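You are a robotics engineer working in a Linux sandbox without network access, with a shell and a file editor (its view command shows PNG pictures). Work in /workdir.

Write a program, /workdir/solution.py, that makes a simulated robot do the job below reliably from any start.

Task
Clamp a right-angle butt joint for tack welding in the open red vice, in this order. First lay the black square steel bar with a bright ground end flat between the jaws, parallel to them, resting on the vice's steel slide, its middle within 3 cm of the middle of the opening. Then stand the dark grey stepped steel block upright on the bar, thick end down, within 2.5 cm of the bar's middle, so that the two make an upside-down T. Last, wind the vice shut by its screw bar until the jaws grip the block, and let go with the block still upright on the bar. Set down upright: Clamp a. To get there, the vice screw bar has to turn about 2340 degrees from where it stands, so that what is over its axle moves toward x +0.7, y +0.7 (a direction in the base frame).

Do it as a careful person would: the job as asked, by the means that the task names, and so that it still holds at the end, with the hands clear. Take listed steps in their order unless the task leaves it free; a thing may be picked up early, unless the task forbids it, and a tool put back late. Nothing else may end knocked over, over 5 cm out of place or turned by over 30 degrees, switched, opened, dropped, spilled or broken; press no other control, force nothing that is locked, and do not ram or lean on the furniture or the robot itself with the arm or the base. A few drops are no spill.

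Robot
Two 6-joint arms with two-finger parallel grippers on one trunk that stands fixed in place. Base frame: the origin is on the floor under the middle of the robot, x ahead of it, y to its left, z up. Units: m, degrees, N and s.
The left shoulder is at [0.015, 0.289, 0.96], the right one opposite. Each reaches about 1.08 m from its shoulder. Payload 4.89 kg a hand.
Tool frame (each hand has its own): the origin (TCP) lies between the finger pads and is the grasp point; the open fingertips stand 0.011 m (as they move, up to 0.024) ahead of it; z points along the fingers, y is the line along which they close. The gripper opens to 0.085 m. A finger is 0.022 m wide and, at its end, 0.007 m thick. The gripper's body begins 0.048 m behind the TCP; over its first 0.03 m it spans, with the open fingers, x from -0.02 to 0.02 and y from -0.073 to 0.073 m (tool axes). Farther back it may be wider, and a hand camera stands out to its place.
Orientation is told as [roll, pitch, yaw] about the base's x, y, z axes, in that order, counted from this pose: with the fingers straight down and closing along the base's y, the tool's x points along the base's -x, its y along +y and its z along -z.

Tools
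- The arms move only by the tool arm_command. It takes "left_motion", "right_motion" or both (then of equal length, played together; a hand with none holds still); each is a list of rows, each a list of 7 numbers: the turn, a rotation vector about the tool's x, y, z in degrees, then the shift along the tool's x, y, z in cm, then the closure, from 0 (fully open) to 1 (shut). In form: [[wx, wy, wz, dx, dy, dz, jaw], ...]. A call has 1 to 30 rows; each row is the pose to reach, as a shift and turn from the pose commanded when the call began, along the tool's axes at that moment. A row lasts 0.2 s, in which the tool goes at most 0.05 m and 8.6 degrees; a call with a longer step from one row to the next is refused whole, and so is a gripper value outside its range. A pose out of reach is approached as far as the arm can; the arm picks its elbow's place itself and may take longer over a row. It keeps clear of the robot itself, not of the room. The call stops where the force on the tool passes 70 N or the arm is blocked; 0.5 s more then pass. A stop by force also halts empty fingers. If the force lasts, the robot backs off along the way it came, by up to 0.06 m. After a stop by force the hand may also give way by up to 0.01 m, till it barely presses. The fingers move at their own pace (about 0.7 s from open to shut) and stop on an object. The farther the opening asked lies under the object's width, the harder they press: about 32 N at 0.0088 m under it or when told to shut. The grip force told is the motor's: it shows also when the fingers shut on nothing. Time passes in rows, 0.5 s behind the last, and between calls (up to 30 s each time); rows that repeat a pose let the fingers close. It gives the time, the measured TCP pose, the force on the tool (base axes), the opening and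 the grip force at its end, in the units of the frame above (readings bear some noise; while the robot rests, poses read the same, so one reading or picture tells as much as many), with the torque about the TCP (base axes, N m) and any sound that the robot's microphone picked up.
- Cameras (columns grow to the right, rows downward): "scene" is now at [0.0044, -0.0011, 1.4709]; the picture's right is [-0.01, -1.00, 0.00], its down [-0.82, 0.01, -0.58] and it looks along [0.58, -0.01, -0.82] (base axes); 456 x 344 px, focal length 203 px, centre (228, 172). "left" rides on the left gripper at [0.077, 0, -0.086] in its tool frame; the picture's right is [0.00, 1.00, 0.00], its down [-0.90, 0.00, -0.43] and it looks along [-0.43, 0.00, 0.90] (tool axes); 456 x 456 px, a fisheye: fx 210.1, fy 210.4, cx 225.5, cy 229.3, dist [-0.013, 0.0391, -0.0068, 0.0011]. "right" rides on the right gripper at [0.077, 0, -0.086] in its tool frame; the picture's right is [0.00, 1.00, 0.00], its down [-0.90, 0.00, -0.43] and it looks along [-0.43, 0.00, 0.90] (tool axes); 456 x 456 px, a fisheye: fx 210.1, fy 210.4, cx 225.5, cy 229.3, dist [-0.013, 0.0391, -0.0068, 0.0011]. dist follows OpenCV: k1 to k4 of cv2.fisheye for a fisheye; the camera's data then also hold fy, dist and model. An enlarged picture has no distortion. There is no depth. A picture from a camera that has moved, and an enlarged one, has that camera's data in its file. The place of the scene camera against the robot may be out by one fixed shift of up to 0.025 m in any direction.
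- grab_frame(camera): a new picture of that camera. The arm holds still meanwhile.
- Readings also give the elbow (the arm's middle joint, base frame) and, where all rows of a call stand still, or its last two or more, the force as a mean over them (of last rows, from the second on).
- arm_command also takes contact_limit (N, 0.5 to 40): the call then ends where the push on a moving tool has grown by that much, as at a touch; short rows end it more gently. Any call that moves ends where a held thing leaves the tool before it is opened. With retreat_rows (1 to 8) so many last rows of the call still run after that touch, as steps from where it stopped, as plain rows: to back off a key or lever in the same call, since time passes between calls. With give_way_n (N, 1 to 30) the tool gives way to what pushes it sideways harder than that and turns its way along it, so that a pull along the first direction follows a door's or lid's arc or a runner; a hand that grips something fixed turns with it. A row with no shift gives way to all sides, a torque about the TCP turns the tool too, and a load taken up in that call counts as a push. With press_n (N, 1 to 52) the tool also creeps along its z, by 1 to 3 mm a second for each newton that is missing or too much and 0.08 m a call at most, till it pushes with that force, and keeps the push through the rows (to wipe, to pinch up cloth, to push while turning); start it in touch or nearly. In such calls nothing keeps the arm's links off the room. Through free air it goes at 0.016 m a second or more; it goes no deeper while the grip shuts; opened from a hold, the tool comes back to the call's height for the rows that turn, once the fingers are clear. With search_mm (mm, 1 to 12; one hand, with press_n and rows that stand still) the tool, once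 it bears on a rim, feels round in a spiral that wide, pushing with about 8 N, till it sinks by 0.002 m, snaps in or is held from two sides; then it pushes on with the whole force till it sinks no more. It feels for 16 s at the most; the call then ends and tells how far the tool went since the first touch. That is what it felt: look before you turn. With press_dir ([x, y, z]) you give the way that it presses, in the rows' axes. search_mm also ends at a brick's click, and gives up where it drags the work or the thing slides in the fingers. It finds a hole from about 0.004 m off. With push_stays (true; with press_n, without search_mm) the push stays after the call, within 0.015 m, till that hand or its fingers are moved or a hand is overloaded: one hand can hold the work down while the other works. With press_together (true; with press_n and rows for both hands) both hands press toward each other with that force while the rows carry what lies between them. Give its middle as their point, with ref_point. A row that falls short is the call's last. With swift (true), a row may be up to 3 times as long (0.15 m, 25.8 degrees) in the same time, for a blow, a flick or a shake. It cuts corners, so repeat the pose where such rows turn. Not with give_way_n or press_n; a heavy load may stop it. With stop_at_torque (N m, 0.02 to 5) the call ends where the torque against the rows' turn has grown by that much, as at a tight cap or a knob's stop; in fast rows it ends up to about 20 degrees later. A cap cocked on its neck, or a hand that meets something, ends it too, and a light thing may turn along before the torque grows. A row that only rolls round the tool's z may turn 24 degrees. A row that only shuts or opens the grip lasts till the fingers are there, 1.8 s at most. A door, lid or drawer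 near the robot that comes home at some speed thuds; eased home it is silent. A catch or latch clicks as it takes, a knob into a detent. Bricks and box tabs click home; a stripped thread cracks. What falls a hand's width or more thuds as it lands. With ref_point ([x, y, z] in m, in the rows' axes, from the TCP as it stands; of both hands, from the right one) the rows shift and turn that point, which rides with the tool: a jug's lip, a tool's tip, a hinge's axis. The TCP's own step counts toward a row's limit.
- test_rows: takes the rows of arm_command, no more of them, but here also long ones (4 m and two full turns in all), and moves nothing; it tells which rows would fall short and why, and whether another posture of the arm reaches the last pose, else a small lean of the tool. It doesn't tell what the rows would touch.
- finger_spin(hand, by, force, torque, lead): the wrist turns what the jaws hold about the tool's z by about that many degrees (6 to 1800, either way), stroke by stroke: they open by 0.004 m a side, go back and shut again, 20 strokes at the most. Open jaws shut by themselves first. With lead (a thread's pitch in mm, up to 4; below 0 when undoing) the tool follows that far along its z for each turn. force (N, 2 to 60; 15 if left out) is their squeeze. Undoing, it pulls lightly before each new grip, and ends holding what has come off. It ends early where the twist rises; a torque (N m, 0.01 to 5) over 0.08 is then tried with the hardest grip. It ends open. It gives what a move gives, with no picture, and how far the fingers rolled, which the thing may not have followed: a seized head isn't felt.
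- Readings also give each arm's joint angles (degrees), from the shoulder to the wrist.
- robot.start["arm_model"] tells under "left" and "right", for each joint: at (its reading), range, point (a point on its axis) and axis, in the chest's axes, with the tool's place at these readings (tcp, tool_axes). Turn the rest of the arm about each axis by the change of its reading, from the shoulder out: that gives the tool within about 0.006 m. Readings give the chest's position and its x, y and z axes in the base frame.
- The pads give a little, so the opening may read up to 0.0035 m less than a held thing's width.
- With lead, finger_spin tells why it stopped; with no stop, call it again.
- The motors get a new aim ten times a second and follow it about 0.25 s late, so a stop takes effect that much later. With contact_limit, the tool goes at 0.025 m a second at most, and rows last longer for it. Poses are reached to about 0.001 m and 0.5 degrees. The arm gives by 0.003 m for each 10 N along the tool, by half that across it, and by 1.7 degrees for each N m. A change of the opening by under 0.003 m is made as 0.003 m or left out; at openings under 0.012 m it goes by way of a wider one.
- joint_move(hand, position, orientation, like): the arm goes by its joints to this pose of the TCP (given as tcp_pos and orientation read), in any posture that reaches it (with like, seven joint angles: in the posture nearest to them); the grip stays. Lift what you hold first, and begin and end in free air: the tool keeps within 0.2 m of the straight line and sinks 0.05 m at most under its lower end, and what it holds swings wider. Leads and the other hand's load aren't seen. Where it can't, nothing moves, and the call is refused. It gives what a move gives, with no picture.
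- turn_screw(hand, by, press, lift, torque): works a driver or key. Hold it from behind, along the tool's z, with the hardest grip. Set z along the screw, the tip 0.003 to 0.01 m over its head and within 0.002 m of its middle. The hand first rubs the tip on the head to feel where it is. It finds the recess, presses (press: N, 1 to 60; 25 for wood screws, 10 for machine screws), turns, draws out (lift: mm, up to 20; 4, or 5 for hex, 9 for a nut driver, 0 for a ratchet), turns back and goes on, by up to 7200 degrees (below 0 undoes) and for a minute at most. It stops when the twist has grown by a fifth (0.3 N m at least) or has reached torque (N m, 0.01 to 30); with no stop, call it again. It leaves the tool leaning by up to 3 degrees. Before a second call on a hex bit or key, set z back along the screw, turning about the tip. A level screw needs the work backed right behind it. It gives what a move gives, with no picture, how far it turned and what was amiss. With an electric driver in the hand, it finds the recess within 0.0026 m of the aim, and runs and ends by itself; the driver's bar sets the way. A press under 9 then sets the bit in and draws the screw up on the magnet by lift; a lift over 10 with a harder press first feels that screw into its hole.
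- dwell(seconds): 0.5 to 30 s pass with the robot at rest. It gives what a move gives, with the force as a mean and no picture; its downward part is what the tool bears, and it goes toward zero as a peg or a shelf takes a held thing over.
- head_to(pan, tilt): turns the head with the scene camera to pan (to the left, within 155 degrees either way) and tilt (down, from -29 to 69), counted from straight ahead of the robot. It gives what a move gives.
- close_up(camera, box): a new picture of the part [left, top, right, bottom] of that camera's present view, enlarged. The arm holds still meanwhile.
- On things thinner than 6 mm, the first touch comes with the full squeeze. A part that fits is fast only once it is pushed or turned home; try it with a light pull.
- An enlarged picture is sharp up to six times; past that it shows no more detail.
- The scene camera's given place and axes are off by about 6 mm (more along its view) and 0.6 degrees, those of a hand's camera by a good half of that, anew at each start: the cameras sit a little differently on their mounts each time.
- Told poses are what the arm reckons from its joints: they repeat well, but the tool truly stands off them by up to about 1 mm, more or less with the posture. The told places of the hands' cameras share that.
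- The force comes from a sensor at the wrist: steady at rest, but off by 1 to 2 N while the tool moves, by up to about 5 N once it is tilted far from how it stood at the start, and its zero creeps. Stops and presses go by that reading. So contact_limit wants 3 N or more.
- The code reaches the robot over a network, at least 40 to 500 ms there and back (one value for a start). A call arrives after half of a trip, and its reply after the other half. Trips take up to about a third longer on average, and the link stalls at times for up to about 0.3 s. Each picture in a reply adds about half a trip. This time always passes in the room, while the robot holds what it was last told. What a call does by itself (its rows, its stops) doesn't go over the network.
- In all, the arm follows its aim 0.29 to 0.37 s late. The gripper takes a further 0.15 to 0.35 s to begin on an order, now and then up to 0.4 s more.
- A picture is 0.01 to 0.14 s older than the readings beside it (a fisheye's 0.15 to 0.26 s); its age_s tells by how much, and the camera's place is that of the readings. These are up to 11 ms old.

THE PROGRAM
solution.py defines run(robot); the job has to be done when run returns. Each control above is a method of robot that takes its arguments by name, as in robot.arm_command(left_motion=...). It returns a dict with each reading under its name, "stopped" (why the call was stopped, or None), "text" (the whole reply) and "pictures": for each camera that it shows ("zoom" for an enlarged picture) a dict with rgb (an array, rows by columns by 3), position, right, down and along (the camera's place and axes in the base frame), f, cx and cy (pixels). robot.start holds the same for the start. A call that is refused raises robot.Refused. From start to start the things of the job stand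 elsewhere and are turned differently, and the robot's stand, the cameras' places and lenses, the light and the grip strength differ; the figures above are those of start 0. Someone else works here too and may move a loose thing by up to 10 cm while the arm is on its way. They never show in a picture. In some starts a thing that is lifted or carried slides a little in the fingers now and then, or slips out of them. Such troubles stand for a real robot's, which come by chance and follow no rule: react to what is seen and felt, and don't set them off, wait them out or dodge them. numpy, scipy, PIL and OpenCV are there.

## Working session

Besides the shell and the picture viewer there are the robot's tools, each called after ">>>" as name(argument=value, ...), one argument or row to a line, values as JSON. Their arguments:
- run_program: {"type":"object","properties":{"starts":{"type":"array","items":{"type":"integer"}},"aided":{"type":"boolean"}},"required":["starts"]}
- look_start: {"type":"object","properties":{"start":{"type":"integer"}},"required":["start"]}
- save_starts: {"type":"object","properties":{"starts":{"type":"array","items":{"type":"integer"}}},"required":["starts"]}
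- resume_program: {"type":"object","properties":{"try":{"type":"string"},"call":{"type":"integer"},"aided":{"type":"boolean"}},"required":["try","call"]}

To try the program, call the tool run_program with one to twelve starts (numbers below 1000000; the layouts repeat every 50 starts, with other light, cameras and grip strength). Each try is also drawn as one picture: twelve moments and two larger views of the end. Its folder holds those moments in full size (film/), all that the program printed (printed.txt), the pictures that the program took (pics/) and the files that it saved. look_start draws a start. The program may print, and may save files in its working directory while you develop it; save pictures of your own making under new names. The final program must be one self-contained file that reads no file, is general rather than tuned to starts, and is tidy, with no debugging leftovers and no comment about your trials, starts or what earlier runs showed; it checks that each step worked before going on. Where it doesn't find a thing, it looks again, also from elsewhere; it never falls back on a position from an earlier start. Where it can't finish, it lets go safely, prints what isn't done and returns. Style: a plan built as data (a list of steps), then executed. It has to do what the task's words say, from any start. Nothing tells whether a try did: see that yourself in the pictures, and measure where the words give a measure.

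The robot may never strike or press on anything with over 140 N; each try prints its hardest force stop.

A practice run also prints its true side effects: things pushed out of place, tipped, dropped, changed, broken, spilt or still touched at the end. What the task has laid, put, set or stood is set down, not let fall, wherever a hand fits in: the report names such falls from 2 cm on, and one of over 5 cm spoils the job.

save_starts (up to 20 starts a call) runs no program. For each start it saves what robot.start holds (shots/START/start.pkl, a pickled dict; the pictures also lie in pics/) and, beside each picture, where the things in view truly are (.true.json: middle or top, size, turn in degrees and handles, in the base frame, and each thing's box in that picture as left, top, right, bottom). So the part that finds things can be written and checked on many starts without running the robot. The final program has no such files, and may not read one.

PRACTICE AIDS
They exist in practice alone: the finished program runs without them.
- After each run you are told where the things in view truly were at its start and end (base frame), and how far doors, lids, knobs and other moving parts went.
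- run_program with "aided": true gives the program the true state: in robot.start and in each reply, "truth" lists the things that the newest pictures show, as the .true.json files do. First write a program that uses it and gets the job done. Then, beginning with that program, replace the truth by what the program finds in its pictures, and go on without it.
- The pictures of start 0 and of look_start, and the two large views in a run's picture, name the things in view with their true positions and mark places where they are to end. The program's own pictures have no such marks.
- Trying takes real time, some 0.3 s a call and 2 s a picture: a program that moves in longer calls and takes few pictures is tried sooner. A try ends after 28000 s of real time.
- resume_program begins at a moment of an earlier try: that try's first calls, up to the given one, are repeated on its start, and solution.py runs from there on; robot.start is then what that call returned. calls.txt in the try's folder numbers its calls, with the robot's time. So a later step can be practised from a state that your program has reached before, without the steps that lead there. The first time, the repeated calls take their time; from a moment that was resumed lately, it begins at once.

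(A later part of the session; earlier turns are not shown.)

```bash
cd /workdir && cat src/p3_vision.py
```

```text
# --------------------------------------------------------------------------- pictures

class Picture:
    """An enlarged (distortion-free) picture with its camera."""

    def __init__(self, shot, camera):
        self.camera = camera
        self.rgb = cv2.GaussianBlur(shot["rgb"].astype(np.float32), (0, 0), 0.8)
        self.told = make_pose(shot["position"], np.column_stack([shot["right"], shot["down"], shot["along"]]))
        self.eye = self.told
        self.focal, self.centre = shot["f"], np.array([shot["cx"], shot["cy"]]) - 0.5

    def project(self, points):
        local = apply(inverse(self.eye), points)
        return self.centre + self.focal * local[..., :2] / np.maximum(local[..., 2:], 1e-3)

    def rays(self, pixels):
        flat = (pixels - self.centre) / self.focal
        rays = np.column_stack([flat, np.ones(len(flat))]) @ self.eye[:3, :3].T
        return rays / np.linalg.norm(rays, axis=1, keepdims=True)

    def shows(self, pixels):
        """Whether pixels lie in the picture and are not covered by the camera's own open fingers."""
        inside = np.all((pixels >= 2) & (pixels <= np.array(self.rgb.shape[1::-1]) - 3), axis=-1)
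        if self.camera == "scene":
            return inside
        u, v = np.moveaxis((pixels - self.centre) / self.focal, -1, 0)
        return inside & (v < 0.6) & ((v < 0.12) | (np.abs(u) < 0.27))


def sample(image, pixels):
    """The image's values at pixels given as an array of rows by columns by 2."""
    return cv2.remap(image, pixels.astype(np.float32), None, cv2.INTER_LINEAR, borderMode=cv2.BORDER_REPLICATE)


def first_hits(picture, pixels, bodies):
    """For each pixel, the number of the solid that it shows (-1 for none), that solid's shade and its distance."""
    rays = picture.rays(pixels)
    runs, shades = [np.full(len(rays), 9.0)], [GREY]
    for solids, pose in bodies:
        origin, local = (inverse(pose) @ picture.eye)[:3, 3], rays @ pose[:3, :3]
        runs += [solid.distances(origin, local) for solid in solids]
        shades += [solid.shade for solid in solids]
    nearest = np.argmin(runs, axis=0)
    return nearest - 1, np.array(shades)[nearest], np.min(runs, axis=0)


def outline(picture, bodies, backdrop):
    """The visible rim points of the bodies where the shade changes.

    Gives for each its body, its place on that body, its pixel, the outward normal in the picture
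    and the step in shade from outside to inside.
    """
    found = []
    for number, (index, solid) in enumerate((i, s) for i, body in enumerate(bodies) for s in body.solids):
        pose = bodies[index].pose
        point, along, first, second = np.moveaxis(solid.edges, 1, 0)
        sight = (inverse(pose) @ picture.eye)[:3, 3] - point
        rim = np.sum(first * sight, axis=1) * np.sum(second * sight, axis=1) < 0
        point, along, outward = point[rim], along[rim], (first + second)[rim]
        pixel, ahead, outside = picture.project(apply(pose, [point, point + MM * along, point + MM * outward]))
        normal = (ahead - pixel) @ [[0, 1], [-1, 0]]
        normal *= (np.sign(np.sum(normal * (outside - pixel), axis=1)) / np.linalg.norm(normal, axis=1))[:, None]
        found.append(np.column_stack([np.full((len(point), 2), (index, number)), point, pixel, normal]))
    found = np.vstack(found)
    found = found[picture.shows(found[:, 5:7])]
    pixel, normal = found[:, 5:7], found[:, 7:9]
    solid, inner, _ = first_hits(picture, pixel - 2 * normal, [*bodies, *backdrop])
    _, outer, _ = first_hits(picture, pixel + 2 * normal, [*bodies, *backdrop])
    keep = (solid == found[:, 1]) & np.any(inner != outer, axis=1)
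    return found[keep, 0].astype(int), found[keep, 2:5], pixel[keep], normal[keep], np.sign(inner - outer)[keep]


def find_edges(picture, pixel, normal, step, reach):
    """How far along its normal each rim point finds its edge in the picture; NaN where it finds none."""
    offsets = np.arange(-reach - 2.5, reach + 2.6, 0.5)
    red, green, _ = np.moveaxis(sample(picture.rgb, pixel[:, None] + offsets[:, None] * normal[:, None]), -1, 0)
    by_red = step[:, :1] != 0
    cue = np.where(by_red, step[:, :1] * (red - green), step[:, 1:] * (red + green))
    fall = cue[:, :-4] - cue[:, 4:]
    level = (red + green)[:, :-4] + (red + green)[:, 4:] + 20
    offsets, rows = offsets[2:-2], np.arange(len(pixel))
    peak = (fall[:, 1:-1] >= fall[:, :-2]) & (fall[:, 1:-1] > fall[:, 2:])
    merit = peak * (fall / level)[:, 1:-1] * np.exp(-0.5 * (offsets[1:-1] / reach) ** 2)
    best = merit.argmax(axis=1) + 1
    before, at, after = fall[rows, best - 1], fall[rows, best], fall[rows, best + 1]
    offset = offsets[best] + 0.25 * (before - after) / np.minimum(before - 2 * at + after, -1e-6)
    return np.where(merit.max(axis=1) > 0.04, offset, np.nan)


def track(pictures, model, guess, spread, backdrop, reaches):
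    """Fit a model's parameters so that its outline lies on the edges in the pictures.

    model(parameters) gives the bodies, and may move the pictures' eyes. The search for edges
    narrows through the reaches (mm). Gives the parameters and the share of the outline found.
    """
    guess, spread = np.array(guess, float), np.array(spread, float)
    values = guess.copy()
    for reach in reaches:
        bodies, matches, sought = model(values), [], 0
        for picture in pictures:
            owner, point, pixel, normal, step = outline(picture, bodies, backdrop)
            if len(owner):
                scale = MM * picture.focal / np.linalg.norm(bodies[0].pose[:3, 3] - picture.eye[:3, 3])
                offset = find_edges(picture, pixel, normal, step, max(2, round(reach * scale)))
                hit = np.isfinite(offset)
                edge = pixel[hit] + offset[hit, None] * normal[hit]
                matches.append((picture, owner[hit], point[hit], edge, normal[hit] / max(scale, 1.0)))
                sought += len(owner)
        if not matches:
            return guess, 0.0

        def misfit(values):
            poses = np.array([body.pose for body in model(values)])
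            return np.concatenate([
                np.sum((picture.project(apply(poses[owner], point[:, None])[:, 0]) - edge) * normal, axis=1)
                for picture, owner, point, edge, normal in matches])

        for _ in range(3):
            error = misfit(values)
            slopes = np.column_stack([(misfit(values + nudge) - error) / 0.01 for nudge in np.diag(0.01 * spread)])
            weighed = slopes.T * 0.2 / (1 + (error / (0.3 * reach)) ** 2)
            values = values - spread * np.linalg.solve(weighed @ slopes + np.eye(len(values)),
                                                       weighed @ error + (values - guess) / spread)
    return values, np.sum(np.exp(-0.5 * (misfit(values) / 1.2) ** 2)) / sought


def silhouette(picture, bodies):
    mask = np.zeros(picture.rgb.shape[:2], np.uint8)
    for solids, pose in bodies:
        for solid in solids:
            corners = np.clip(picture.project(apply(pose, solid.corners)), -5000, 5000)
            cv2.fillConvexPoly(mask, cv2.convexHull(corners.round().astype(np.int32)), 1)
    return mask


def middle_of(mask):
    return np.argwhere(mask).mean(axis=0)[::-1]


def meet_level(picture, pixel, height):
    """Where a pixel's ray meets a level plane."""
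    ray, eye = picture.rays(np.array([pixel]))[0], picture.eye[:3, 3]
    return eye + ray * (height - eye[2]) / min(ray[2], -0.1)


# --------------------------------------------------------------------------- finding the vice

def red_mask(picture):
    red, green, blue = np.moveaxis(picture.rgb, -1, 0)
    return ((red > 1.6 * green + 8) & (red > 1.5 * blue + 8) & (green < 1.5 * blue + 8)).astype(np.uint8)


def red_patch(picture, distance):
    """The mask of the largest group of red pixels, if it can be the vice seen from about that distance."""
    mask = red_mask(picture)
    scale = picture.focal / distance
    groups, count = ndimage.label(cv2.dilate(mask, np.ones((int(0.07 * scale),) * 2, np.uint8)))
    areas = np.bincount(groups[mask > 0], minlength=count + 1)
    return (groups == areas.argmax()) & (mask > 0) if areas.max() > (0.06 * scale) ** 2 else None


def rough_vice(picture, mask, middle):
    """The vice's pose from its red patch in a picture from above, given about where the middle of its red is."""
    fits = []
    for yaw in range(0, 360, 5):
        vice = Vice(shift(*middle) @ turn(z=yaw) @ shift(z=0.05), 0.06)
        for _ in range(2):
            drawn = silhouette(picture, [Body([s for s in solids if s.shade == RED], pose)
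                                         for solids, pose in vice.jaws()]) > 0
            if drawn.any():
                there, here = (meet_level(picture, middle_of(m), middle[2]) for m in (mask, drawn))
                vice = Vice(shift(*(there - here)) @ vice.pose, vice.gap)
        fits.append((np.sum(drawn & mask) / np.sum(drawn | mask), yaw, vice))
    tries = [fit_vice([picture], vice, {}, (20, 20, 12, 12, 8, 5, 3)) for *_, vice in sorted(fits)[-4:]]
    return max(tries, key=lambda result: result[2])


def fit_vice(pictures, vice, mounts, reaches):
    """Refine the vice's pose and gap, and with them how the named cameras sit on their mounts."""
    def unpack(values):
        moved = {camera: shift(*row[:3]) @ turn(*row[3:]) for camera, row in zip(mounts, values[5:].reshape(-1, 6))}
        return Vice(vice.at(*values[:3]) @ turn(z=values[3]), values[4]), moved

    def model(values):
        found, moved = unpack(values)
        for picture in pictures:
            if picture.camera in moved:
                picture.eye = picture.told @ moved[picture.camera]
        return found.jaws()

    values, support = track(pictures, model, [0, 0, 0, 0, vice.gap] + [0] * 6 * len(mounts),
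                            [0.02, 0.02, 0.02, 5, 0.02] + ([3 * MM] * 3 + [0.3] * 3) * len(mounts), [], reaches)
    return *unpack(values), support


# --------------------------------------------------------------------------- finding the parts

def fit_part(pictures, part, pose, backdrop, reaches=(12, 6, 3, 2), loose=False):
    """Refine a part's pose on the level that it rests on or, if loose, in all directions."""
    def moved(values):
        x, y, yaw, z, roll, pitch = np.pad(values, (0, 6 - len(values)))
        return shift(*pose[:3, 3] + (x, y, z)) @ turn(roll, pitch, yaw) @ make_pose((0, 0, 0), pose[:3, :3])

    spread = [0.015, 0.015, 10, 3 * MM, 3, 3][:6 if loose else 3]
    values, support = track(pictures, lambda values: [Body(part.solids, moved(values))],
                            np.zeros(len(spread)), spread, backdrop, reaches)
    return moved(values), support


def bar_markings(picture, pose):
    """The spots of scale on the bar's top side, as an even picture of that side."""
    points = apply(pose, lattice(np.arange(-44, 31, 0.5), np.arange(-12, 12.1, 0.5), [16])[:, :, 0] * MM)
    patch = np.log(sample(picture.rgb, picture.project(points))[..., 0] + 5)
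    return ndimage.gaussian_filter(patch, 2.5) - ndimage.gaussian_filter(patch, (20, 2.5))


def likeness(first, second):
    """How alike two markings are, from -1 to 1, allowing for a small shift between them."""
    return cv2.matchTemplate(first, second[6:-6, 4:-4], cv2.TM_CCOEFF_NORMED).max()


def bench_mask(picture, vice):
    """Where a picture shows the bare bench, whose colour is taken from around the vice."""
    red, green, blue = np.moveaxis(cv2.GaussianBlur(picture.rgb, (0, 0), 0.8), -1, 0)
    light = (red + green) / 2
    tan, plain = light - blue, red - green < 0.3 * light
    spots = lattice(np.arange(0, 0.3, 0.01), np.arange(-0.1, 0.6, 0.01), [BENCH_Z]).reshape(-1, 3)
    pixels = picture.project(apply(vice.pose, spots))
    probe = tuple(pixels[picture.shows(pixels)].round().astype(int).T[::-1])
    if not plain[probe].any():
        return np.zeros(plain.shape, np.uint8)
    usual_light, usual_tan = (np.percentile(image[probe][plain[probe]], 60) for image in (light, tan))
    mask = plain & (light > 0.4 * usual_light) & (tan > 0.42 * usual_tan) & (tan / usual_tan < 2 * light / usual_light)
    return large_patches(ndimage.binary_opening(mask, np.ones((3, 3))), 600).astype(np.uint8)


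def bare_share(picture, body, vice):
    """How much of a body's place in a picture shows the bench instead."""
    place = cv2.erode(silhouette(picture, [body]), np.ones((13, 13), np.uint8))
    return np.sum(bench_mask(picture, vice) & place) / max(place.sum(), 1)


def large_patches(mask, area):
    patches, _ = ndimage.label(mask)
    return mask & (np.bincount(patches.ravel())[patches] > area)


class Search:
    """A search for a part in any attitude on, in or against the vice, where it hides bench or red paint."""

    CELL, CORNER = 4 * MM, np.array([-0.12, -0.17, BENCH_Z - 0.01])

    def __init__(self, pictures, part, vice, known):
        self.pictures, self.part, self.vice, self.backdrop = pictures, part, vice, vice.with_bench() + known
        self.maps = [self.compare(picture) for picture in pictures]
        self.cells = self.CORNER + self.CELL * lattice(np.arange(80), np.arange(86), np.arange(60))
        votes = [self.votes(picture, *maps) for picture, maps in zip(pictures, self.maps)]
        taken = [holds(solids, apply(inverse(vice.local(pose)), self.cells)) for solids, pose in self.backdrop]
        self.filled = np.where(np.any(taken, axis=0) | (np.min(votes, axis=0) < 0), -3.0, np.sum(votes, axis=0))

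    def compare(self, picture):
        """For each pixel a vote, -1 where bench or paint shows and 1 where it should, and the distance to the backdrop."""
        size = picture.rgb.shape[:2]
        pixels = lattice(*map(np.arange, size))[..., ::-1].reshape(-1, 2)
        _, shade, depth = first_hits(picture, pixels, self.backdrop)
        expected = np.all(shade == RED, axis=1) | np.all(shade == BRIGHT, axis=1)
        vote = np.where((bench_mask(picture, self.vice) | red_mask(picture)).ravel(), -1, expected) * picture.shows(pixels)
        return vote.reshape(size), depth.reshape(size)

    def votes(self, picture, vote, depth):
        points = apply(self.vice.pose, self.cells)
        column, row = np.moveaxis(np.clip(picture.project(points).round().astype(int), 0, np.array(vote.shape[::-1]) - 1), -1, 0)
        return vote[row, column] * (np.linalg.norm(points - picture.eye[:3, 3], axis=-1) < depth[row, column] - 2 * MM)

    def guesses(self):
        """Poses that start at random and climb, by random steps, to where they lie in filled space."""
        random, probes = np.random.default_rng(0), fill(Body(self.part.solids, np.eye(4)), 10 * MM)
        seeds = self.cells[ndimage.uniform_filter(self.filled, 5) > 1]
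        if not len(seeds):
            return []

        def merits(poses):
            places = (apply(poses, probes) - self.CORNER) / self.CELL
            return ndimage.map_coordinates(self.filled, places.T, order=1, cval=-3).mean(axis=0)

        poses = np.tile(np.eye(4), (400, 1, 1))
        poses[:, :3, 3] = random.choice(seeds, len(poses))
        for spread in np.geomspace(1, 0.04, 100):
            moved = poses.copy()
            moved[:, :3, 3] += random.normal(0, 0.015 * spread, (len(poses), 3))
            moved[:, :3, :3] @= Rotation.from_rotvec(random.normal(0, spread, (len(poses), 3))).as_matrix()
            poses = np.where((merits(moved) > merits(poses))[:, None, None], moved, poses)
        return sorted(self.vice.pose @ poses[np.argsort(merits(poses))[100:]], key=self.explained)[-57::4]

    def explained(self, pose):
        """The sum of the votes that the part would cover in this pose."""
        total, body = 0, Body(self.part.solids, pose)
        for picture, (vote, depth) in zip(self.pictures, self.maps):
            row, column = np.nonzero(silhouette(picture, [body]))
            total += vote[row, column] @ (first_hits(picture, np.column_stack([column, row]), [body])[2] < depth[row, column])
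        return total

    def pose(self):
        """The part's pose, or None if it is not seen. Each guess is also tried levelled, and turned about its length."""
        half_turn = turn(*180 * np.eye(3)[self.part.half.argmax()])
        fits = [fit_part(self.pictures, self.part, pose, self.backdrop, (10, 6, 4, 3, 2), True)
                for guess in self.guesses() for turned in (guess, guess @ half_turn) for pose in (turned, levelled(turned))]
        fits = [(support * self.explained(pose), pose) for pose, support in fits if support > 0.55]
        if not fits:
            return None
        pose = fit_part(self.pictures, self.part, max(fits, key=lambda fit: fit[0])[1], self.backdrop, (4, 3, 2), True)[0]
        rolls = range(0, 360, 90) if self.part is BAR else [0]
        return max((pose @ turn(x=roll) for roll in rolls), key=lambda rolled: rolled[2, 2])


class Survey:
    """What stands on the bench. Space counts as free where a camera sees the bench through it."""

    CELL = 4 * MM
    LOW = np.arange(4, 101, 8) * MM
    HIGH = np.arange(115, 191, 15) * MM

    def __init__(self, pictures, vice, known):
        self.pictures, self.vice = pictures, vice
        self.xs, self.ys = np.arange(-0.04, 0.52, self.CELL), np.arange(-0.2, 0.68, self.CELL)
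        self.masks = [bench_mask(picture, vice) for picture in pictures]
        bare = ndimage.binary_opening(~self.carve(self.masks, [0.0])[..., 0], np.ones((3, 3)))
        self.on_bench = (self.xs[:, None] > BENCH_EDGE_X) & (self.ys > self.ys[bare.any(axis=0)].min())
        self.poses = known | self.find([part for part in (BAR, BLOCK) if part.name not in known])
        self.clutter = self.find_clutter()

    def cells(self, heights):
        return lattice(self.xs, self.ys, BENCH_Z + np.array(heights))

    def carve(self, masks, heights):
        """For the cells at these heights over the bench, whether they may be filled."""
        points = apply(self.vice.pose, self.cells(heights).reshape(len(self.xs), -1, 3))
        free = [cv2.remap(mask, picture.project(points).astype(np.float32), None, cv2.INTER_NEAREST)
                for picture, mask in zip(self.pictures, masks)]
        return ~np.any(free, axis=0).reshape(len(self.xs), len(self.ys), -1)

    def guesses(self, part, rest, layers):
        """Poses in one rest where the filled cells have the part's shape, with free space around."""
        span = np.arange(-17, 18) * self.CELL
        stencil, yaws, scores = lattice(span, span, self.LOW).reshape(-1, 3), range(0, 360, 15), []
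        for yaw in yaws:
            points = apply(inverse(turn(z=yaw) @ resting(part, rest)), stencil)
            inside = holds(part.solids, points)
            around = holds(part.solids, points, 14 * MM) & ~holds(part.solids, points, 3 * MM)
            kernels = np.moveaxis((inside / inside.sum() - around / around.sum()).reshape(len(span), len(span), -1), 2, 0)
            scores.append(sum(cv2.filter2D(layer, -1, kernel) for layer, kernel in zip(layers, kernels) if kernel.any()))
        scores = np.array(scores)
        peaks = np.argwhere((scores == ndimage.maximum_filter(scores, (3, 15, 15), mode="wrap")) & (scores > 0.45))
        return [self.vice.at(self.xs[i], self.ys[j], BENCH_Z) @ turn(z=yaws[k]) @ resting(part, rest)
                for k, i, j in sorted(peaks, key=lambda peak: -scores[tuple(peak)])[:8]]

    def find(self, parts):
        """The poses of those of the parts that are seen on the bench, by name."""
        filled = self.carve(self.masks, self.LOW) & self.on_bench[..., None]
        filled &= ~holds(FIXED_JAW, self.cells(self.LOW), 2 * MM)
        layers = [np.ascontiguousarray(layer, np.float32) for layer in np.moveaxis(filled, 2, 0)]
        fits = [(*fit_part(self.pictures, part, pose, self.vice.with_bench(), (8, 4, 2)), part)
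                for part in parts for rest in part.rests for pose in self.guesses(part, rest, layers)]
        poses = {}
        for pose, support, part in sorted(fits, key=lambda fit: -fit[1]):
            taken = any(np.linalg.norm(pose[:2, 3] - other[:2, 3]) < 0.025 for other in poses.values())
            if support > 0.6 and part.name not in poses and not taken:
                poses[part.name] = fit_part(self.pictures, part, pose, self.vice.with_bench(), (4, 2))[0]
        return poses

    def bodies(self, but=None):
        return [Body(part.solids, self.poses[part.name])
                for part in (BAR, BLOCK) if part.name in self.poses and part is not but]

    def find_clutter(self):
        """Points for all else on the bench: tall things with room for their knobs, and the footprints of low ones."""
        known = [*self.vice.jaws(), *self.bodies()]
        masks = [mask | cv2.dilate(silhouette(picture, known), np.ones((9, 9), np.uint8))
                 for picture, mask in zip(self.pictures, self.masks)]
        filled = self.carve(masks, [*self.LOW, *self.HIGH])
        low = large_patches(filled[..., 0] & ndimage.binary_erosion(self.on_bench, iterations=3), 40)
        tall = ndimage.binary_dilation(low & filled.all(axis=2), iterations=4)
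        points = [self.cells([0.0, 0.02, 0.04])[low], self.cells(np.arange(0, 0.33, 8 * MM))[tall]]
        return apply(self.vice.pose, np.vstack([cloud.reshape(-1, 3) for cloud in points]))

    def obstacles(self, but):
        """A tree of points on everything that a hand or a load has to keep clear of."""
        sweep = Body(SCREW_BAR_SWEEP, self.vice.at(-self.vice.gap))
        return cKDTree(np.vstack([self.clutter, *map(fill, [*self.vice.jaws(), sweep, *self.bodies(but)])]))
```

```bash
cd /workdir && cat src/p4_arm.py src/p5_plan.py
```

```text
# --------------------------------------------------------------------------- the arms

OPEN, SHUT = 0.085, 0.0


def hand_pose(position, yaw, lean=0.0):
    """The tool at a position, facing along yaw, its fingers leaning that way from straight down."""
    return shift(*position) @ turn(z=yaw) @ turn(y=-lean) @ DOWN


def split(poses):
    """Tool poses as position, lean (a rotation vector) and roll; blending these never winds up the wrist."""
    fingers = poses[:, :3, 2]
    lean = np.cross((0, 0, -1), fingers) / np.sinc(np.arccos(np.clip(-fingers[:, 2:], -1, 1)) / np.pi)
    level = Rotation.from_rotvec(-lean).as_matrix() @ poses[:, :3, :3]
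    return np.column_stack([poses[:, :3, 3], lean, np.arctan2(-level[:, 1, 0], -level[:, 0, 0])])


def join(values):
    poses = np.tile(DOWN, (len(values), 1, 1))
    turned = Rotation.from_rotvec(values[:, 3:6]) * Rotation.from_rotvec(values[:, 6:] * (0, 0, 1))
    poses[:, :3, :3], poses[:, :3, 3] = turned.as_matrix() @ DOWN[:3, :3], values[:, :3]
    return poses


def line(start, goal, step, degrees=7.0):
    """Poses from start (left out) to goal, no farther apart than a step and so many degrees."""
    first, last = split(np.array([start, goal]))
    way = last - first
    angle = np.degrees(np.linalg.norm(way[3:6]) + abs(way[6]))
    count = int(max(np.linalg.norm(way[:3]) / step, angle / degrees)) + 1
    return list(join(first + np.arange(1, count + 1)[:, None] / count * way))


class Linkage:
    """An arm's kinematics, worked for many postures at once."""

    def __init__(self, start, side):
        model = start["arm_model"][side]
        chest = make_pose(start["chest position"], np.transpose(start["chest axes"]))
        self.joints = np.flatnonzero(np.any(model["axis"], axis=1))
        self.zero = np.array(model["at"])[self.joints]
        self.low, self.high = (np.array(model["range"])[self.joints] + (12, -12)).T
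        self.points = apply(chest, model["point"])[self.joints]
        self.axes = np.array(model["axis"])[self.joints] @ chest[:3, :3].T
        self.tool = chest @ make_pose(model["tcp"], np.transpose(model["tool_axes"]))

    def forward(self, angles):
        """The tool's poses, and a point on each joint's axis with that axis."""
        pose, points, axes = np.tile(np.eye(4), (len(angles), 1, 1)), [], []
        for point, axis, angle in zip(self.points, self.axes, (angles - self.zero).T):
            points.append(apply(pose, [point])[:, 0])
            axes.append(pose[:, :3, :3] @ axis)
            step = np.tile(np.eye(4), (len(angles), 1, 1))
            step[:, :3, :3] = Rotation.from_rotvec(angle[:, None] * axis, degrees=True).as_matrix()
            step[:, :3, 3] = point - step[:, :3, :3] @ point
            pose = pose @ step
        return pose @ self.tool, np.stack(points, axis=1), np.stack(axes, axis=1)

    def solve(self, goals, angles):
        """Joint angles for the goals, sought from nearby ones, and whether each goal is met."""
        for _ in range(8):
            tool, points, axes = self.forward(angles)
            twist = Rotation.from_matrix(goals[:, :3, :3] @ np.swapaxes(tool[:, :3, :3], 1, 2)).as_rotvec()
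            error = np.column_stack([goals[:, :3, 3] - tool[:, :3, 3], 0.3 * twist])
            rates = np.concatenate([np.cross(axes, tool[:, None, :3, 3] - points), 0.3 * axes], axis=2)
            change = np.linalg.solve(rates @ np.swapaxes(rates, 1, 2) + 2e-4 * np.eye(6), rates @ error[..., None])
            angles = np.clip(angles + np.clip(np.degrees(change[..., 0]), -25, 25), self.low, self.high)
        return angles, np.linalg.norm(error, axis=1) < MM


class Arm:
    """One arm with its gripper and camera, moved by poses in the base frame."""

    def __init__(self, robot, side):
        self.robot, self.side = robot, side
        self.linkage = Linkage(robot.start, side)
        self.opening = OPEN
        self.note(robot.start)
        self.lens = robot.start["pictures"][side]
        self.camera = inverse(self.pose) @ Picture(self.lens, side).told
        self.mount = np.eye(4)  # where the camera truly sits, from where it is told to sit

    def note(self, reply):
        told = {key[len(self.side) + 1:]: value for key, value in reply.items() if key.startswith(self.side + "_")}
        axes = Rotation.from_euler("xyz", told["orientation"], degrees=True).as_matrix() @ DOWN[:3, :3]
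        self.pose = make_pose(told["tcp_pos"], axes)
        self.force, self.width = np.array(told["force"]), told["gripper_width"]
        self.angles = np.array(told["joint angles"])[self.linkage.joints]

    def motion(self, poses):
        steps = inverse(self.pose) @ np.array(poses)
        rows = np.column_stack([Rotation.from_matrix(steps[:, :3, :3]).as_rotvec(degrees=True),
                                100 * steps[:, :3, 3], np.full(len(steps), 1 - self.opening / OPEN)])
        return {self.side + "_motion": rows.tolist()}

    def reaches(self, route):
        """Whether the robot finds the whole route within reach and clear of itself."""
        poses = [pose for start, goal in zip([self.pose, *route], route) for pose in line(start, goal, 1.0, 90.0)]
        return "every row is in reach" in self.robot.test_rows(**self.motion(poses))["text"]

    def play(self, poses, **options):
        """Run through the poses. Tells whether a touch that was asked for ended the motion."""
        for first in range(0, len(poses), 30):
            reply = self.robot.arm_command(**self.motion(poses[first:first + 30]), **options)
            self.note(reply)
            if reply["stopped"]:
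                if "as much as was asked" in reply["stopped"]:
                    return True
                raise Trouble(reply["stopped"])
        return False

    def follow(self, way, step):
        """Go through the poses of a way; each is repeated, so that no corner is cut."""
        self.play([pose for start, goal in zip([self.pose, *way], way) for pose in (*line(start, goal, step), goal)][:-1])
        if way and np.linalg.norm(self.pose[:3, 3] - way[-1][:3, 3]) > 0.01:
            raise Trouble(f"the {self.side} hand fell short of its goal")

    def move(self, goal, step=0.04):
        self.follow([goal], step)

    def feel(self, goal, limit, step=0.004):
        """Go slowly toward the goal; tells whether the hand met something on the way."""
        return self.play(line(self.pose, goal, step, 2.0), contact_limit=limit)

    def grip(self, opening):
        self.opening = opening
        self.play([self.pose])

    def holds(self):
        return self.opening == SHUT and self.width > 0.025

    def look(self, target, degrees):
        """An enlarged picture that spans so many degrees to each side of a point."""
        self.note(self.robot.dwell(seconds=0.5))
        x, y, z = apply(inverse(self.pose @ self.camera), [target])[0]
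        middle = np.array([self.lens["cx"], self.lens["cy"]]) + self.lens["f"] * np.arctan2((x, y), z)
        half = self.lens["f"] * np.radians(degrees)
        frame = np.clip([*(middle - half), *(middle + half)], 0, len(self.lens["rgb"]) - 1)
        reply = self.robot.close_up(camera=self.side, box=[int(value) for value in frame])
        picture = Picture(reply["pictures"]["zoom"], self.side)
        picture.eye = picture.told @ self.mount
        return picture


# --------------------------------------------------------------------------- planning how to move a part

LOW_CARRY, DRAG = 0.03, 0.005  # a load's height over the bench, when lifted and when dragged
SAG = {"bar": 0.012, "block": 0.045}  # how far a part may slide down in the fingers and still be held
ROOMY = 0.012  # clearance beyond this counts for no more
LEANS = (0, 8, -8, 16, -16, 25, -25, 35, -35, 45, -45, 53, -53, 60, -60)

# A hold's frame lies in the part, with y along the line of closing. The fingertips go past its origin by depth,
# opened by slack more than the width. They may lean about that line up to steepest, and are tilted across it.
Hold = namedtuple("Hold", "frame width depth steepest cost slack tilt drags", defaults=(0.016, 0, False))
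VICE_HOLDS = {
    "bar": [Hold(np.eye(4), 0.033, -4.5 * MM, 8, 0, 0.007)],
    "block": [Hold(shift(z=-9 * MM), 0.036, depth * MM, 35, cost) for depth, cost in ((0, 0), (-7, 10))]}
BENCH_HOLDS = {
    "bar": [Hold(turn(x=roll) @ shift(x * MM), 0.033, depth * MM, 60, abs(x) + 2 * abs(tilt) - depth, 0.016, tilt, x != 0)
            for roll in (0, 90) for x in (0, -18, 18, -34, 34) for depth, tilt in ((6, 0), (-5, 0), (3, 14), (3, -14))]
    + [VICE_HOLDS["bar"][0]._replace(steepest=60, cost=20)],
    "block": [Hold(shift(z=-9 * MM) @ turn(z=yaw), width, depth * MM, 60, cost)
              for yaw, width, depth, cost in ((0, 0.036, 3, 0), (0, 0.036, -7, 25), (90, 0.0305, 3, 5))]}

# A grip is the tool's pose in the part's frame; the stations are the part's poses on its way, the goal last.
Transfer = namedtuple("Transfer", "cost arm hold grip stations")


def tip_reach(opening):
    """How far the fingertips stand ahead of the TCP."""
    return 0.0242 - 0.0132 * (opening / OPEN) ** 3


@lru_cache
def hand_spheres(opening):
    """Spheres (x, y, z, radius) in the tool frame that cover the gripper and its camera."""
    half, tip = opening / 2 / MM, tip_reach(opening) / MM
    side = [(x, half + 5, tip - back, 5.5) for x in (-6, 6) for back in (5, 15, 25, 35)]
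    side += [(x, half + 19, tip - 50, 10) for x in (-7, 7)]
    side += [(0, half + 26, tip - 75, 17), (0, 52, tip - 100, 19), (80, 30, -108, 22), (80, 10, -108, 22)]
    body = [(0, 0, -back, 40) for back in (90, 130, 170)]
    return MM * np.array(side + [(x, -y, z, radius) for x, y, z, radius in side] + body)


def lean_of(poses):
    return np.degrees(np.arccos(np.clip(-poses[..., 2, 2], -1, 1)))


def at_height(pose, height):
    return shift(z=height - pose[2, 3]) @ pose


def approach(grasp):
    """The tool's poses on its way in to a grasp: above it, then the two from which it looks at the part."""
    far, near = grasp @ shift(z=-0.1), grasp @ shift(z=-0.05)
    return [shift(-0.06, 0, 0.1) @ far, far, near]


class Planner:
    """Chooses arm, grip and way for a part, within the arms' reach and clear of all that was surveyed."""

    def __init__(self, arms, survey, part, failed_grasps):
        self.arms, self.vice, self.part, self.failed_grasps = arms, survey.vice, part, failed_grasps
        self.pose, self.obstacles = survey.poses[part.name], survey.obstacles(but=part)
        self.bench = self.vice.pose[2, 3] + BENCH_Z
        self.high = max(self.vice.pose[2, 3] + part.half[2] + SAG[part.name] + 0.01, self.pose[2, 3] + LOW_CARRY)
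        self.in_gap = bool(self.vice.local(self.pose)[0, 3] < BENCH_EDGE_X)

    def clearance(self, arm, angles, spheres):
        """How far the spheres in the tool frame (a load's first), the forearm and the wrist keep from obstacles."""
        tool, joints, _ = arm.linkage.forward(angles)
        forearm = np.linspace(joints[:, 2], joints[:, 3], 5, axis=1)
        middles = np.concatenate([apply(tool, spheres[..., :3]), forearm, joints[:, 4:]], axis=1)
        radii = np.pad(spheres[..., 3], ((0, 0), (0, 7)), constant_values=0.068)
        gaps = self.obstacles.query(middles, distance_upper_bound=0.11)[0] - radii
        lowest = (middles[..., 2] - radii)[:, -len(hand_spheres(OPEN)) - 7:].min(axis=1)
        return np.where(lowest > self.bench + 2 * MM, gaps.min(axis=1), -1)

    def room(self, arm, routes):
        """What each route, a list of (tool pose, spheres, margin), leaves to spare; negative if it fails.

        A leg that begins inside its margin need only come no closer than it begins.
        """
        room, angles = np.full(len(routes), ROOMY), np.tile(arm.angles, (len(routes), 1))
        here = split(np.tile(arm.pose, (len(routes), 1, 1)))
        for legs in zip(*routes):
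            goals, spheres, margins = map(np.array, zip(*legs))
            margins = np.minimum(margins, np.maximum(self.clearance(arm, angles, spheres) - 2 * MM, -0.008))
            way = split(goals) - here
            steps = int(max(np.linalg.norm(way[:, :3], axis=1).max() / 0.025, np.abs(way[:, 3:]).max() / 0.2)) + 1
            for _ in range(steps):
                here, live = here + way / steps, room >= 0
                if live.any():
                    angles[live], met = arm.linkage.solve(join(here[live]), angles[live])
                    spare = self.clearance(arm, angles[live], spheres[live]) - margins[live]
                    room[live] = np.where(met, np.minimum(room[live], spare), -1)
        return room

    def way_in(self, hold, grip):
        grasp, wide = self.pose @ grip, hand_spheres(OPEN)
        narrow = hand_spheres(hold.width + hold.slack)
        return [*zip(approach(grasp), [wide] * 3, (0.02, 0.01, 0.003)), (grasp, narrow, -5 * MM if self.in_gap else MM)]

    def way_on(self, hold, grip, stations):
        """The legs from lift-off to the goal; the last millimetres are left to the sense of touch."""
        axis = np.eye(3)[self.part.half.argmax()] * (self.part.half.max() - 0.013)
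        load = np.column_stack([apply(inverse(grip), np.linspace(-axis, axis, 5)), np.full(5, 0.021)])
        spheres = np.vstack([load, hand_spheres(hold.width)])
        margins = [0.0] + [0.012] * (len(stations) - 2) + [-0.012]
        return [(station @ grip, spheres, margin) for station, margin in zip(stations, margins)]

    def grips(self, holds):
        """The (cost, arm, hold, grip) with which a hand can take the part."""
        grips, found = [], []
        for hold in holds:
            frame = self.pose @ hold.frame
            for closing, lean in product((frame[:3, 1], -frame[:3, 1]), LEANS):
                slope = np.degrees(np.arcsin(np.clip(closing[2], -1, 1)))
                if abs(slope) < 50 and abs(lean) <= hold.steepest:
                    across = shift(*frame[:3, 3]) @ turn(z=heading(closing) - 90) @ turn(x=slope + hold.tilt)
                    grasp = across @ hand_pose((0, 0, 0), 0, lean) @ shift(z=hold.depth - tip_reach(hold.width))
                    if not any(np.allclose(grasp, failed, atol=[0.3, 0.3, 0.3, 0.01]) for failed in self.failed_grasps):
                        grips.append((hold, inverse(self.pose) @ grasp))
        for arm in self.arms:
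            rooms = self.room(arm, [self.way_in(*grip) for grip in grips])
            found += [(hold.cost + lean_of(self.pose @ grip) - 3 * room / MM, arm, hold, grip)
                      for (hold, grip), room in zip(grips, rooms) if room >= 0]
        return sorted(found, key=lambda entry: entry[0])

    def choose(self, holds, ways):
        """The cheapest transfer that is clear, or None. The ways are the (cost, stations) to pick from."""
        options, (way_costs, stations) = [], zip(*ways)
        for cost, arm, hold, grip in self.grips(holds):
            places = np.array([way[-1] for way in stations]) @ grip
            rolls = split(places)[:, 6] - split((self.pose @ grip)[None])[0, 6]
            costs = cost + np.array(way_costs) + 0.5 * lean_of(places) + 4 * np.abs(rolls)
            fit = lean_of(places) < hold.steepest + 3
            options += [Transfer(costs[i], arm, hold, grip, stations[i]) for i in np.argsort(costs) if fit[i]][:40]
        options = sorted(options[:1600], key=lambda option: option.cost)
        for first in range(0, len(options), 100):
            passed = []
            for arm in self.arms:
                batch = [option for option in options[first:first + 100] if option.arm is arm]
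                routes = [self.way_in(*option[2:4]) + self.way_on(*option[2:]) for option in batch]
                passed += [entry for entry, room in zip(zip(batch, routes), self.room(arm, routes)) if room >= 0]
            for option, route in sorted(passed, key=lambda entry: entry[0].cost)[:10]:
                if option.arm.reaches([pose for pose, *_ in route]):
                    return option
        return None

    def free_spots(self, radius):
        """Places on the bench, away from its edge, with so much room around and in reach from straight above."""
        grid = lattice(np.arange(0.09, 0.3, 0.03), np.arange(0, 0.5, 0.03), [BENCH_Z])
        spots = apply(self.vice.pose, grid.reshape(-1, 3))
        reach = np.min([np.linalg.norm((spots - arm.linkage.points[0])[:, :2], axis=1) for arm in self.arms], axis=0)
        return spots[(self.obstacles.query(spots + (0, 0, 0.02))[0] > radius) & (reach < 0.86)]

    def into_vice(self, goals):
        """A transfer that keeps a bearing surface close under the part, in case it should slip.

        It goes low over the bench, rises beside the vice and comes to the gap along the vice's middle.
        """
        low = self.pose[2, 3] + LOW_CARRY

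        def stations(via, goal):
            anvil = make_pose(self.vice.at(0.05)[:3, 3], goal[:3, :3])
            return [at_height(self.pose, low), at_height(via, low),
                    *(at_height(pose, self.high) for pose in (via, anvil, goal)), goal]

        if self.in_gap:
            ways = [(cost, [at_height(self.pose, height), at_height(goal, height), goal])
                    for cost, height in ((0, max(low, goals[0][2, 3] + 0.02)), (30, self.high)) for goal in goals]
        else:
            spots = self.free_spots(0.065)
            costs = (100 * np.linalg.norm((spots - goals[0][:3, 3])[:, :2], axis=1)
                     + 40 * np.linalg.norm((spots - self.pose[:3, 3])[:, :2], axis=1))
            ways = [(70, stations(self.pose, goal)) for goal in goals]
            ways += [(costs[i], stations(make_pose(spots[i], goal[:3, :3]), goal))
                     for i in np.argsort(costs)[:16:2] for goal in goals]
        return self.choose(VICE_HOLDS[self.part.name], ways)

    def aside(self, rest):
        """A transfer to a free place on the bench, where the part is set down in that rest.

        A part that is to lie on its side is best laid with its top toward the robot, ready to be stood up.
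        """
        spots = self.free_spots(0.085)
        lengths = np.linalg.norm((spots - self.pose[:3, 3])[:, :2], axis=1)
        goals = [shift(*spots[i]) @ turn(z=heading(self.pose[:3, 1]) + yaw) @ resting(self.part, rest)
                 for i in [i for i in np.argsort(lengths) if lengths[i] > 0.05][:30:3] for yaw in range(0, 360, 45)]
        level = max(self.pose[2, 3], self.bench + resting(self.part, rest)[2, 3])
        exit_ = [make_pose(self.vice.at(0.05)[:3, 3], self.pose[:3, :3])] * self.in_gap

        def ways(height):
            return [(50 * np.linalg.norm((goal - self.pose)[:2, 3]) + 40 * goal[0, 2],
                     [*(at_height(pose, height) for pose in (self.pose, *exit_, goal)), goal]) for goal in goals]

        holds = BENCH_HOLDS[self.part.name]
        attempts = [([hold for hold in holds if not hold.drags], height) for height in (level + LOW_CARRY, self.high)]
        if rest[2, :3] @ self.pose[2, :3] > 0.99:
            attempts.insert(1, ([hold for hold in holds if hold.drags], level + DRAG))
        for holds, height in attempts[-1:] if self.in_gap else attempts:
            transfer = goals and self.choose(holds, ways(height))
            if transfer:
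                return transfer
        return None
```

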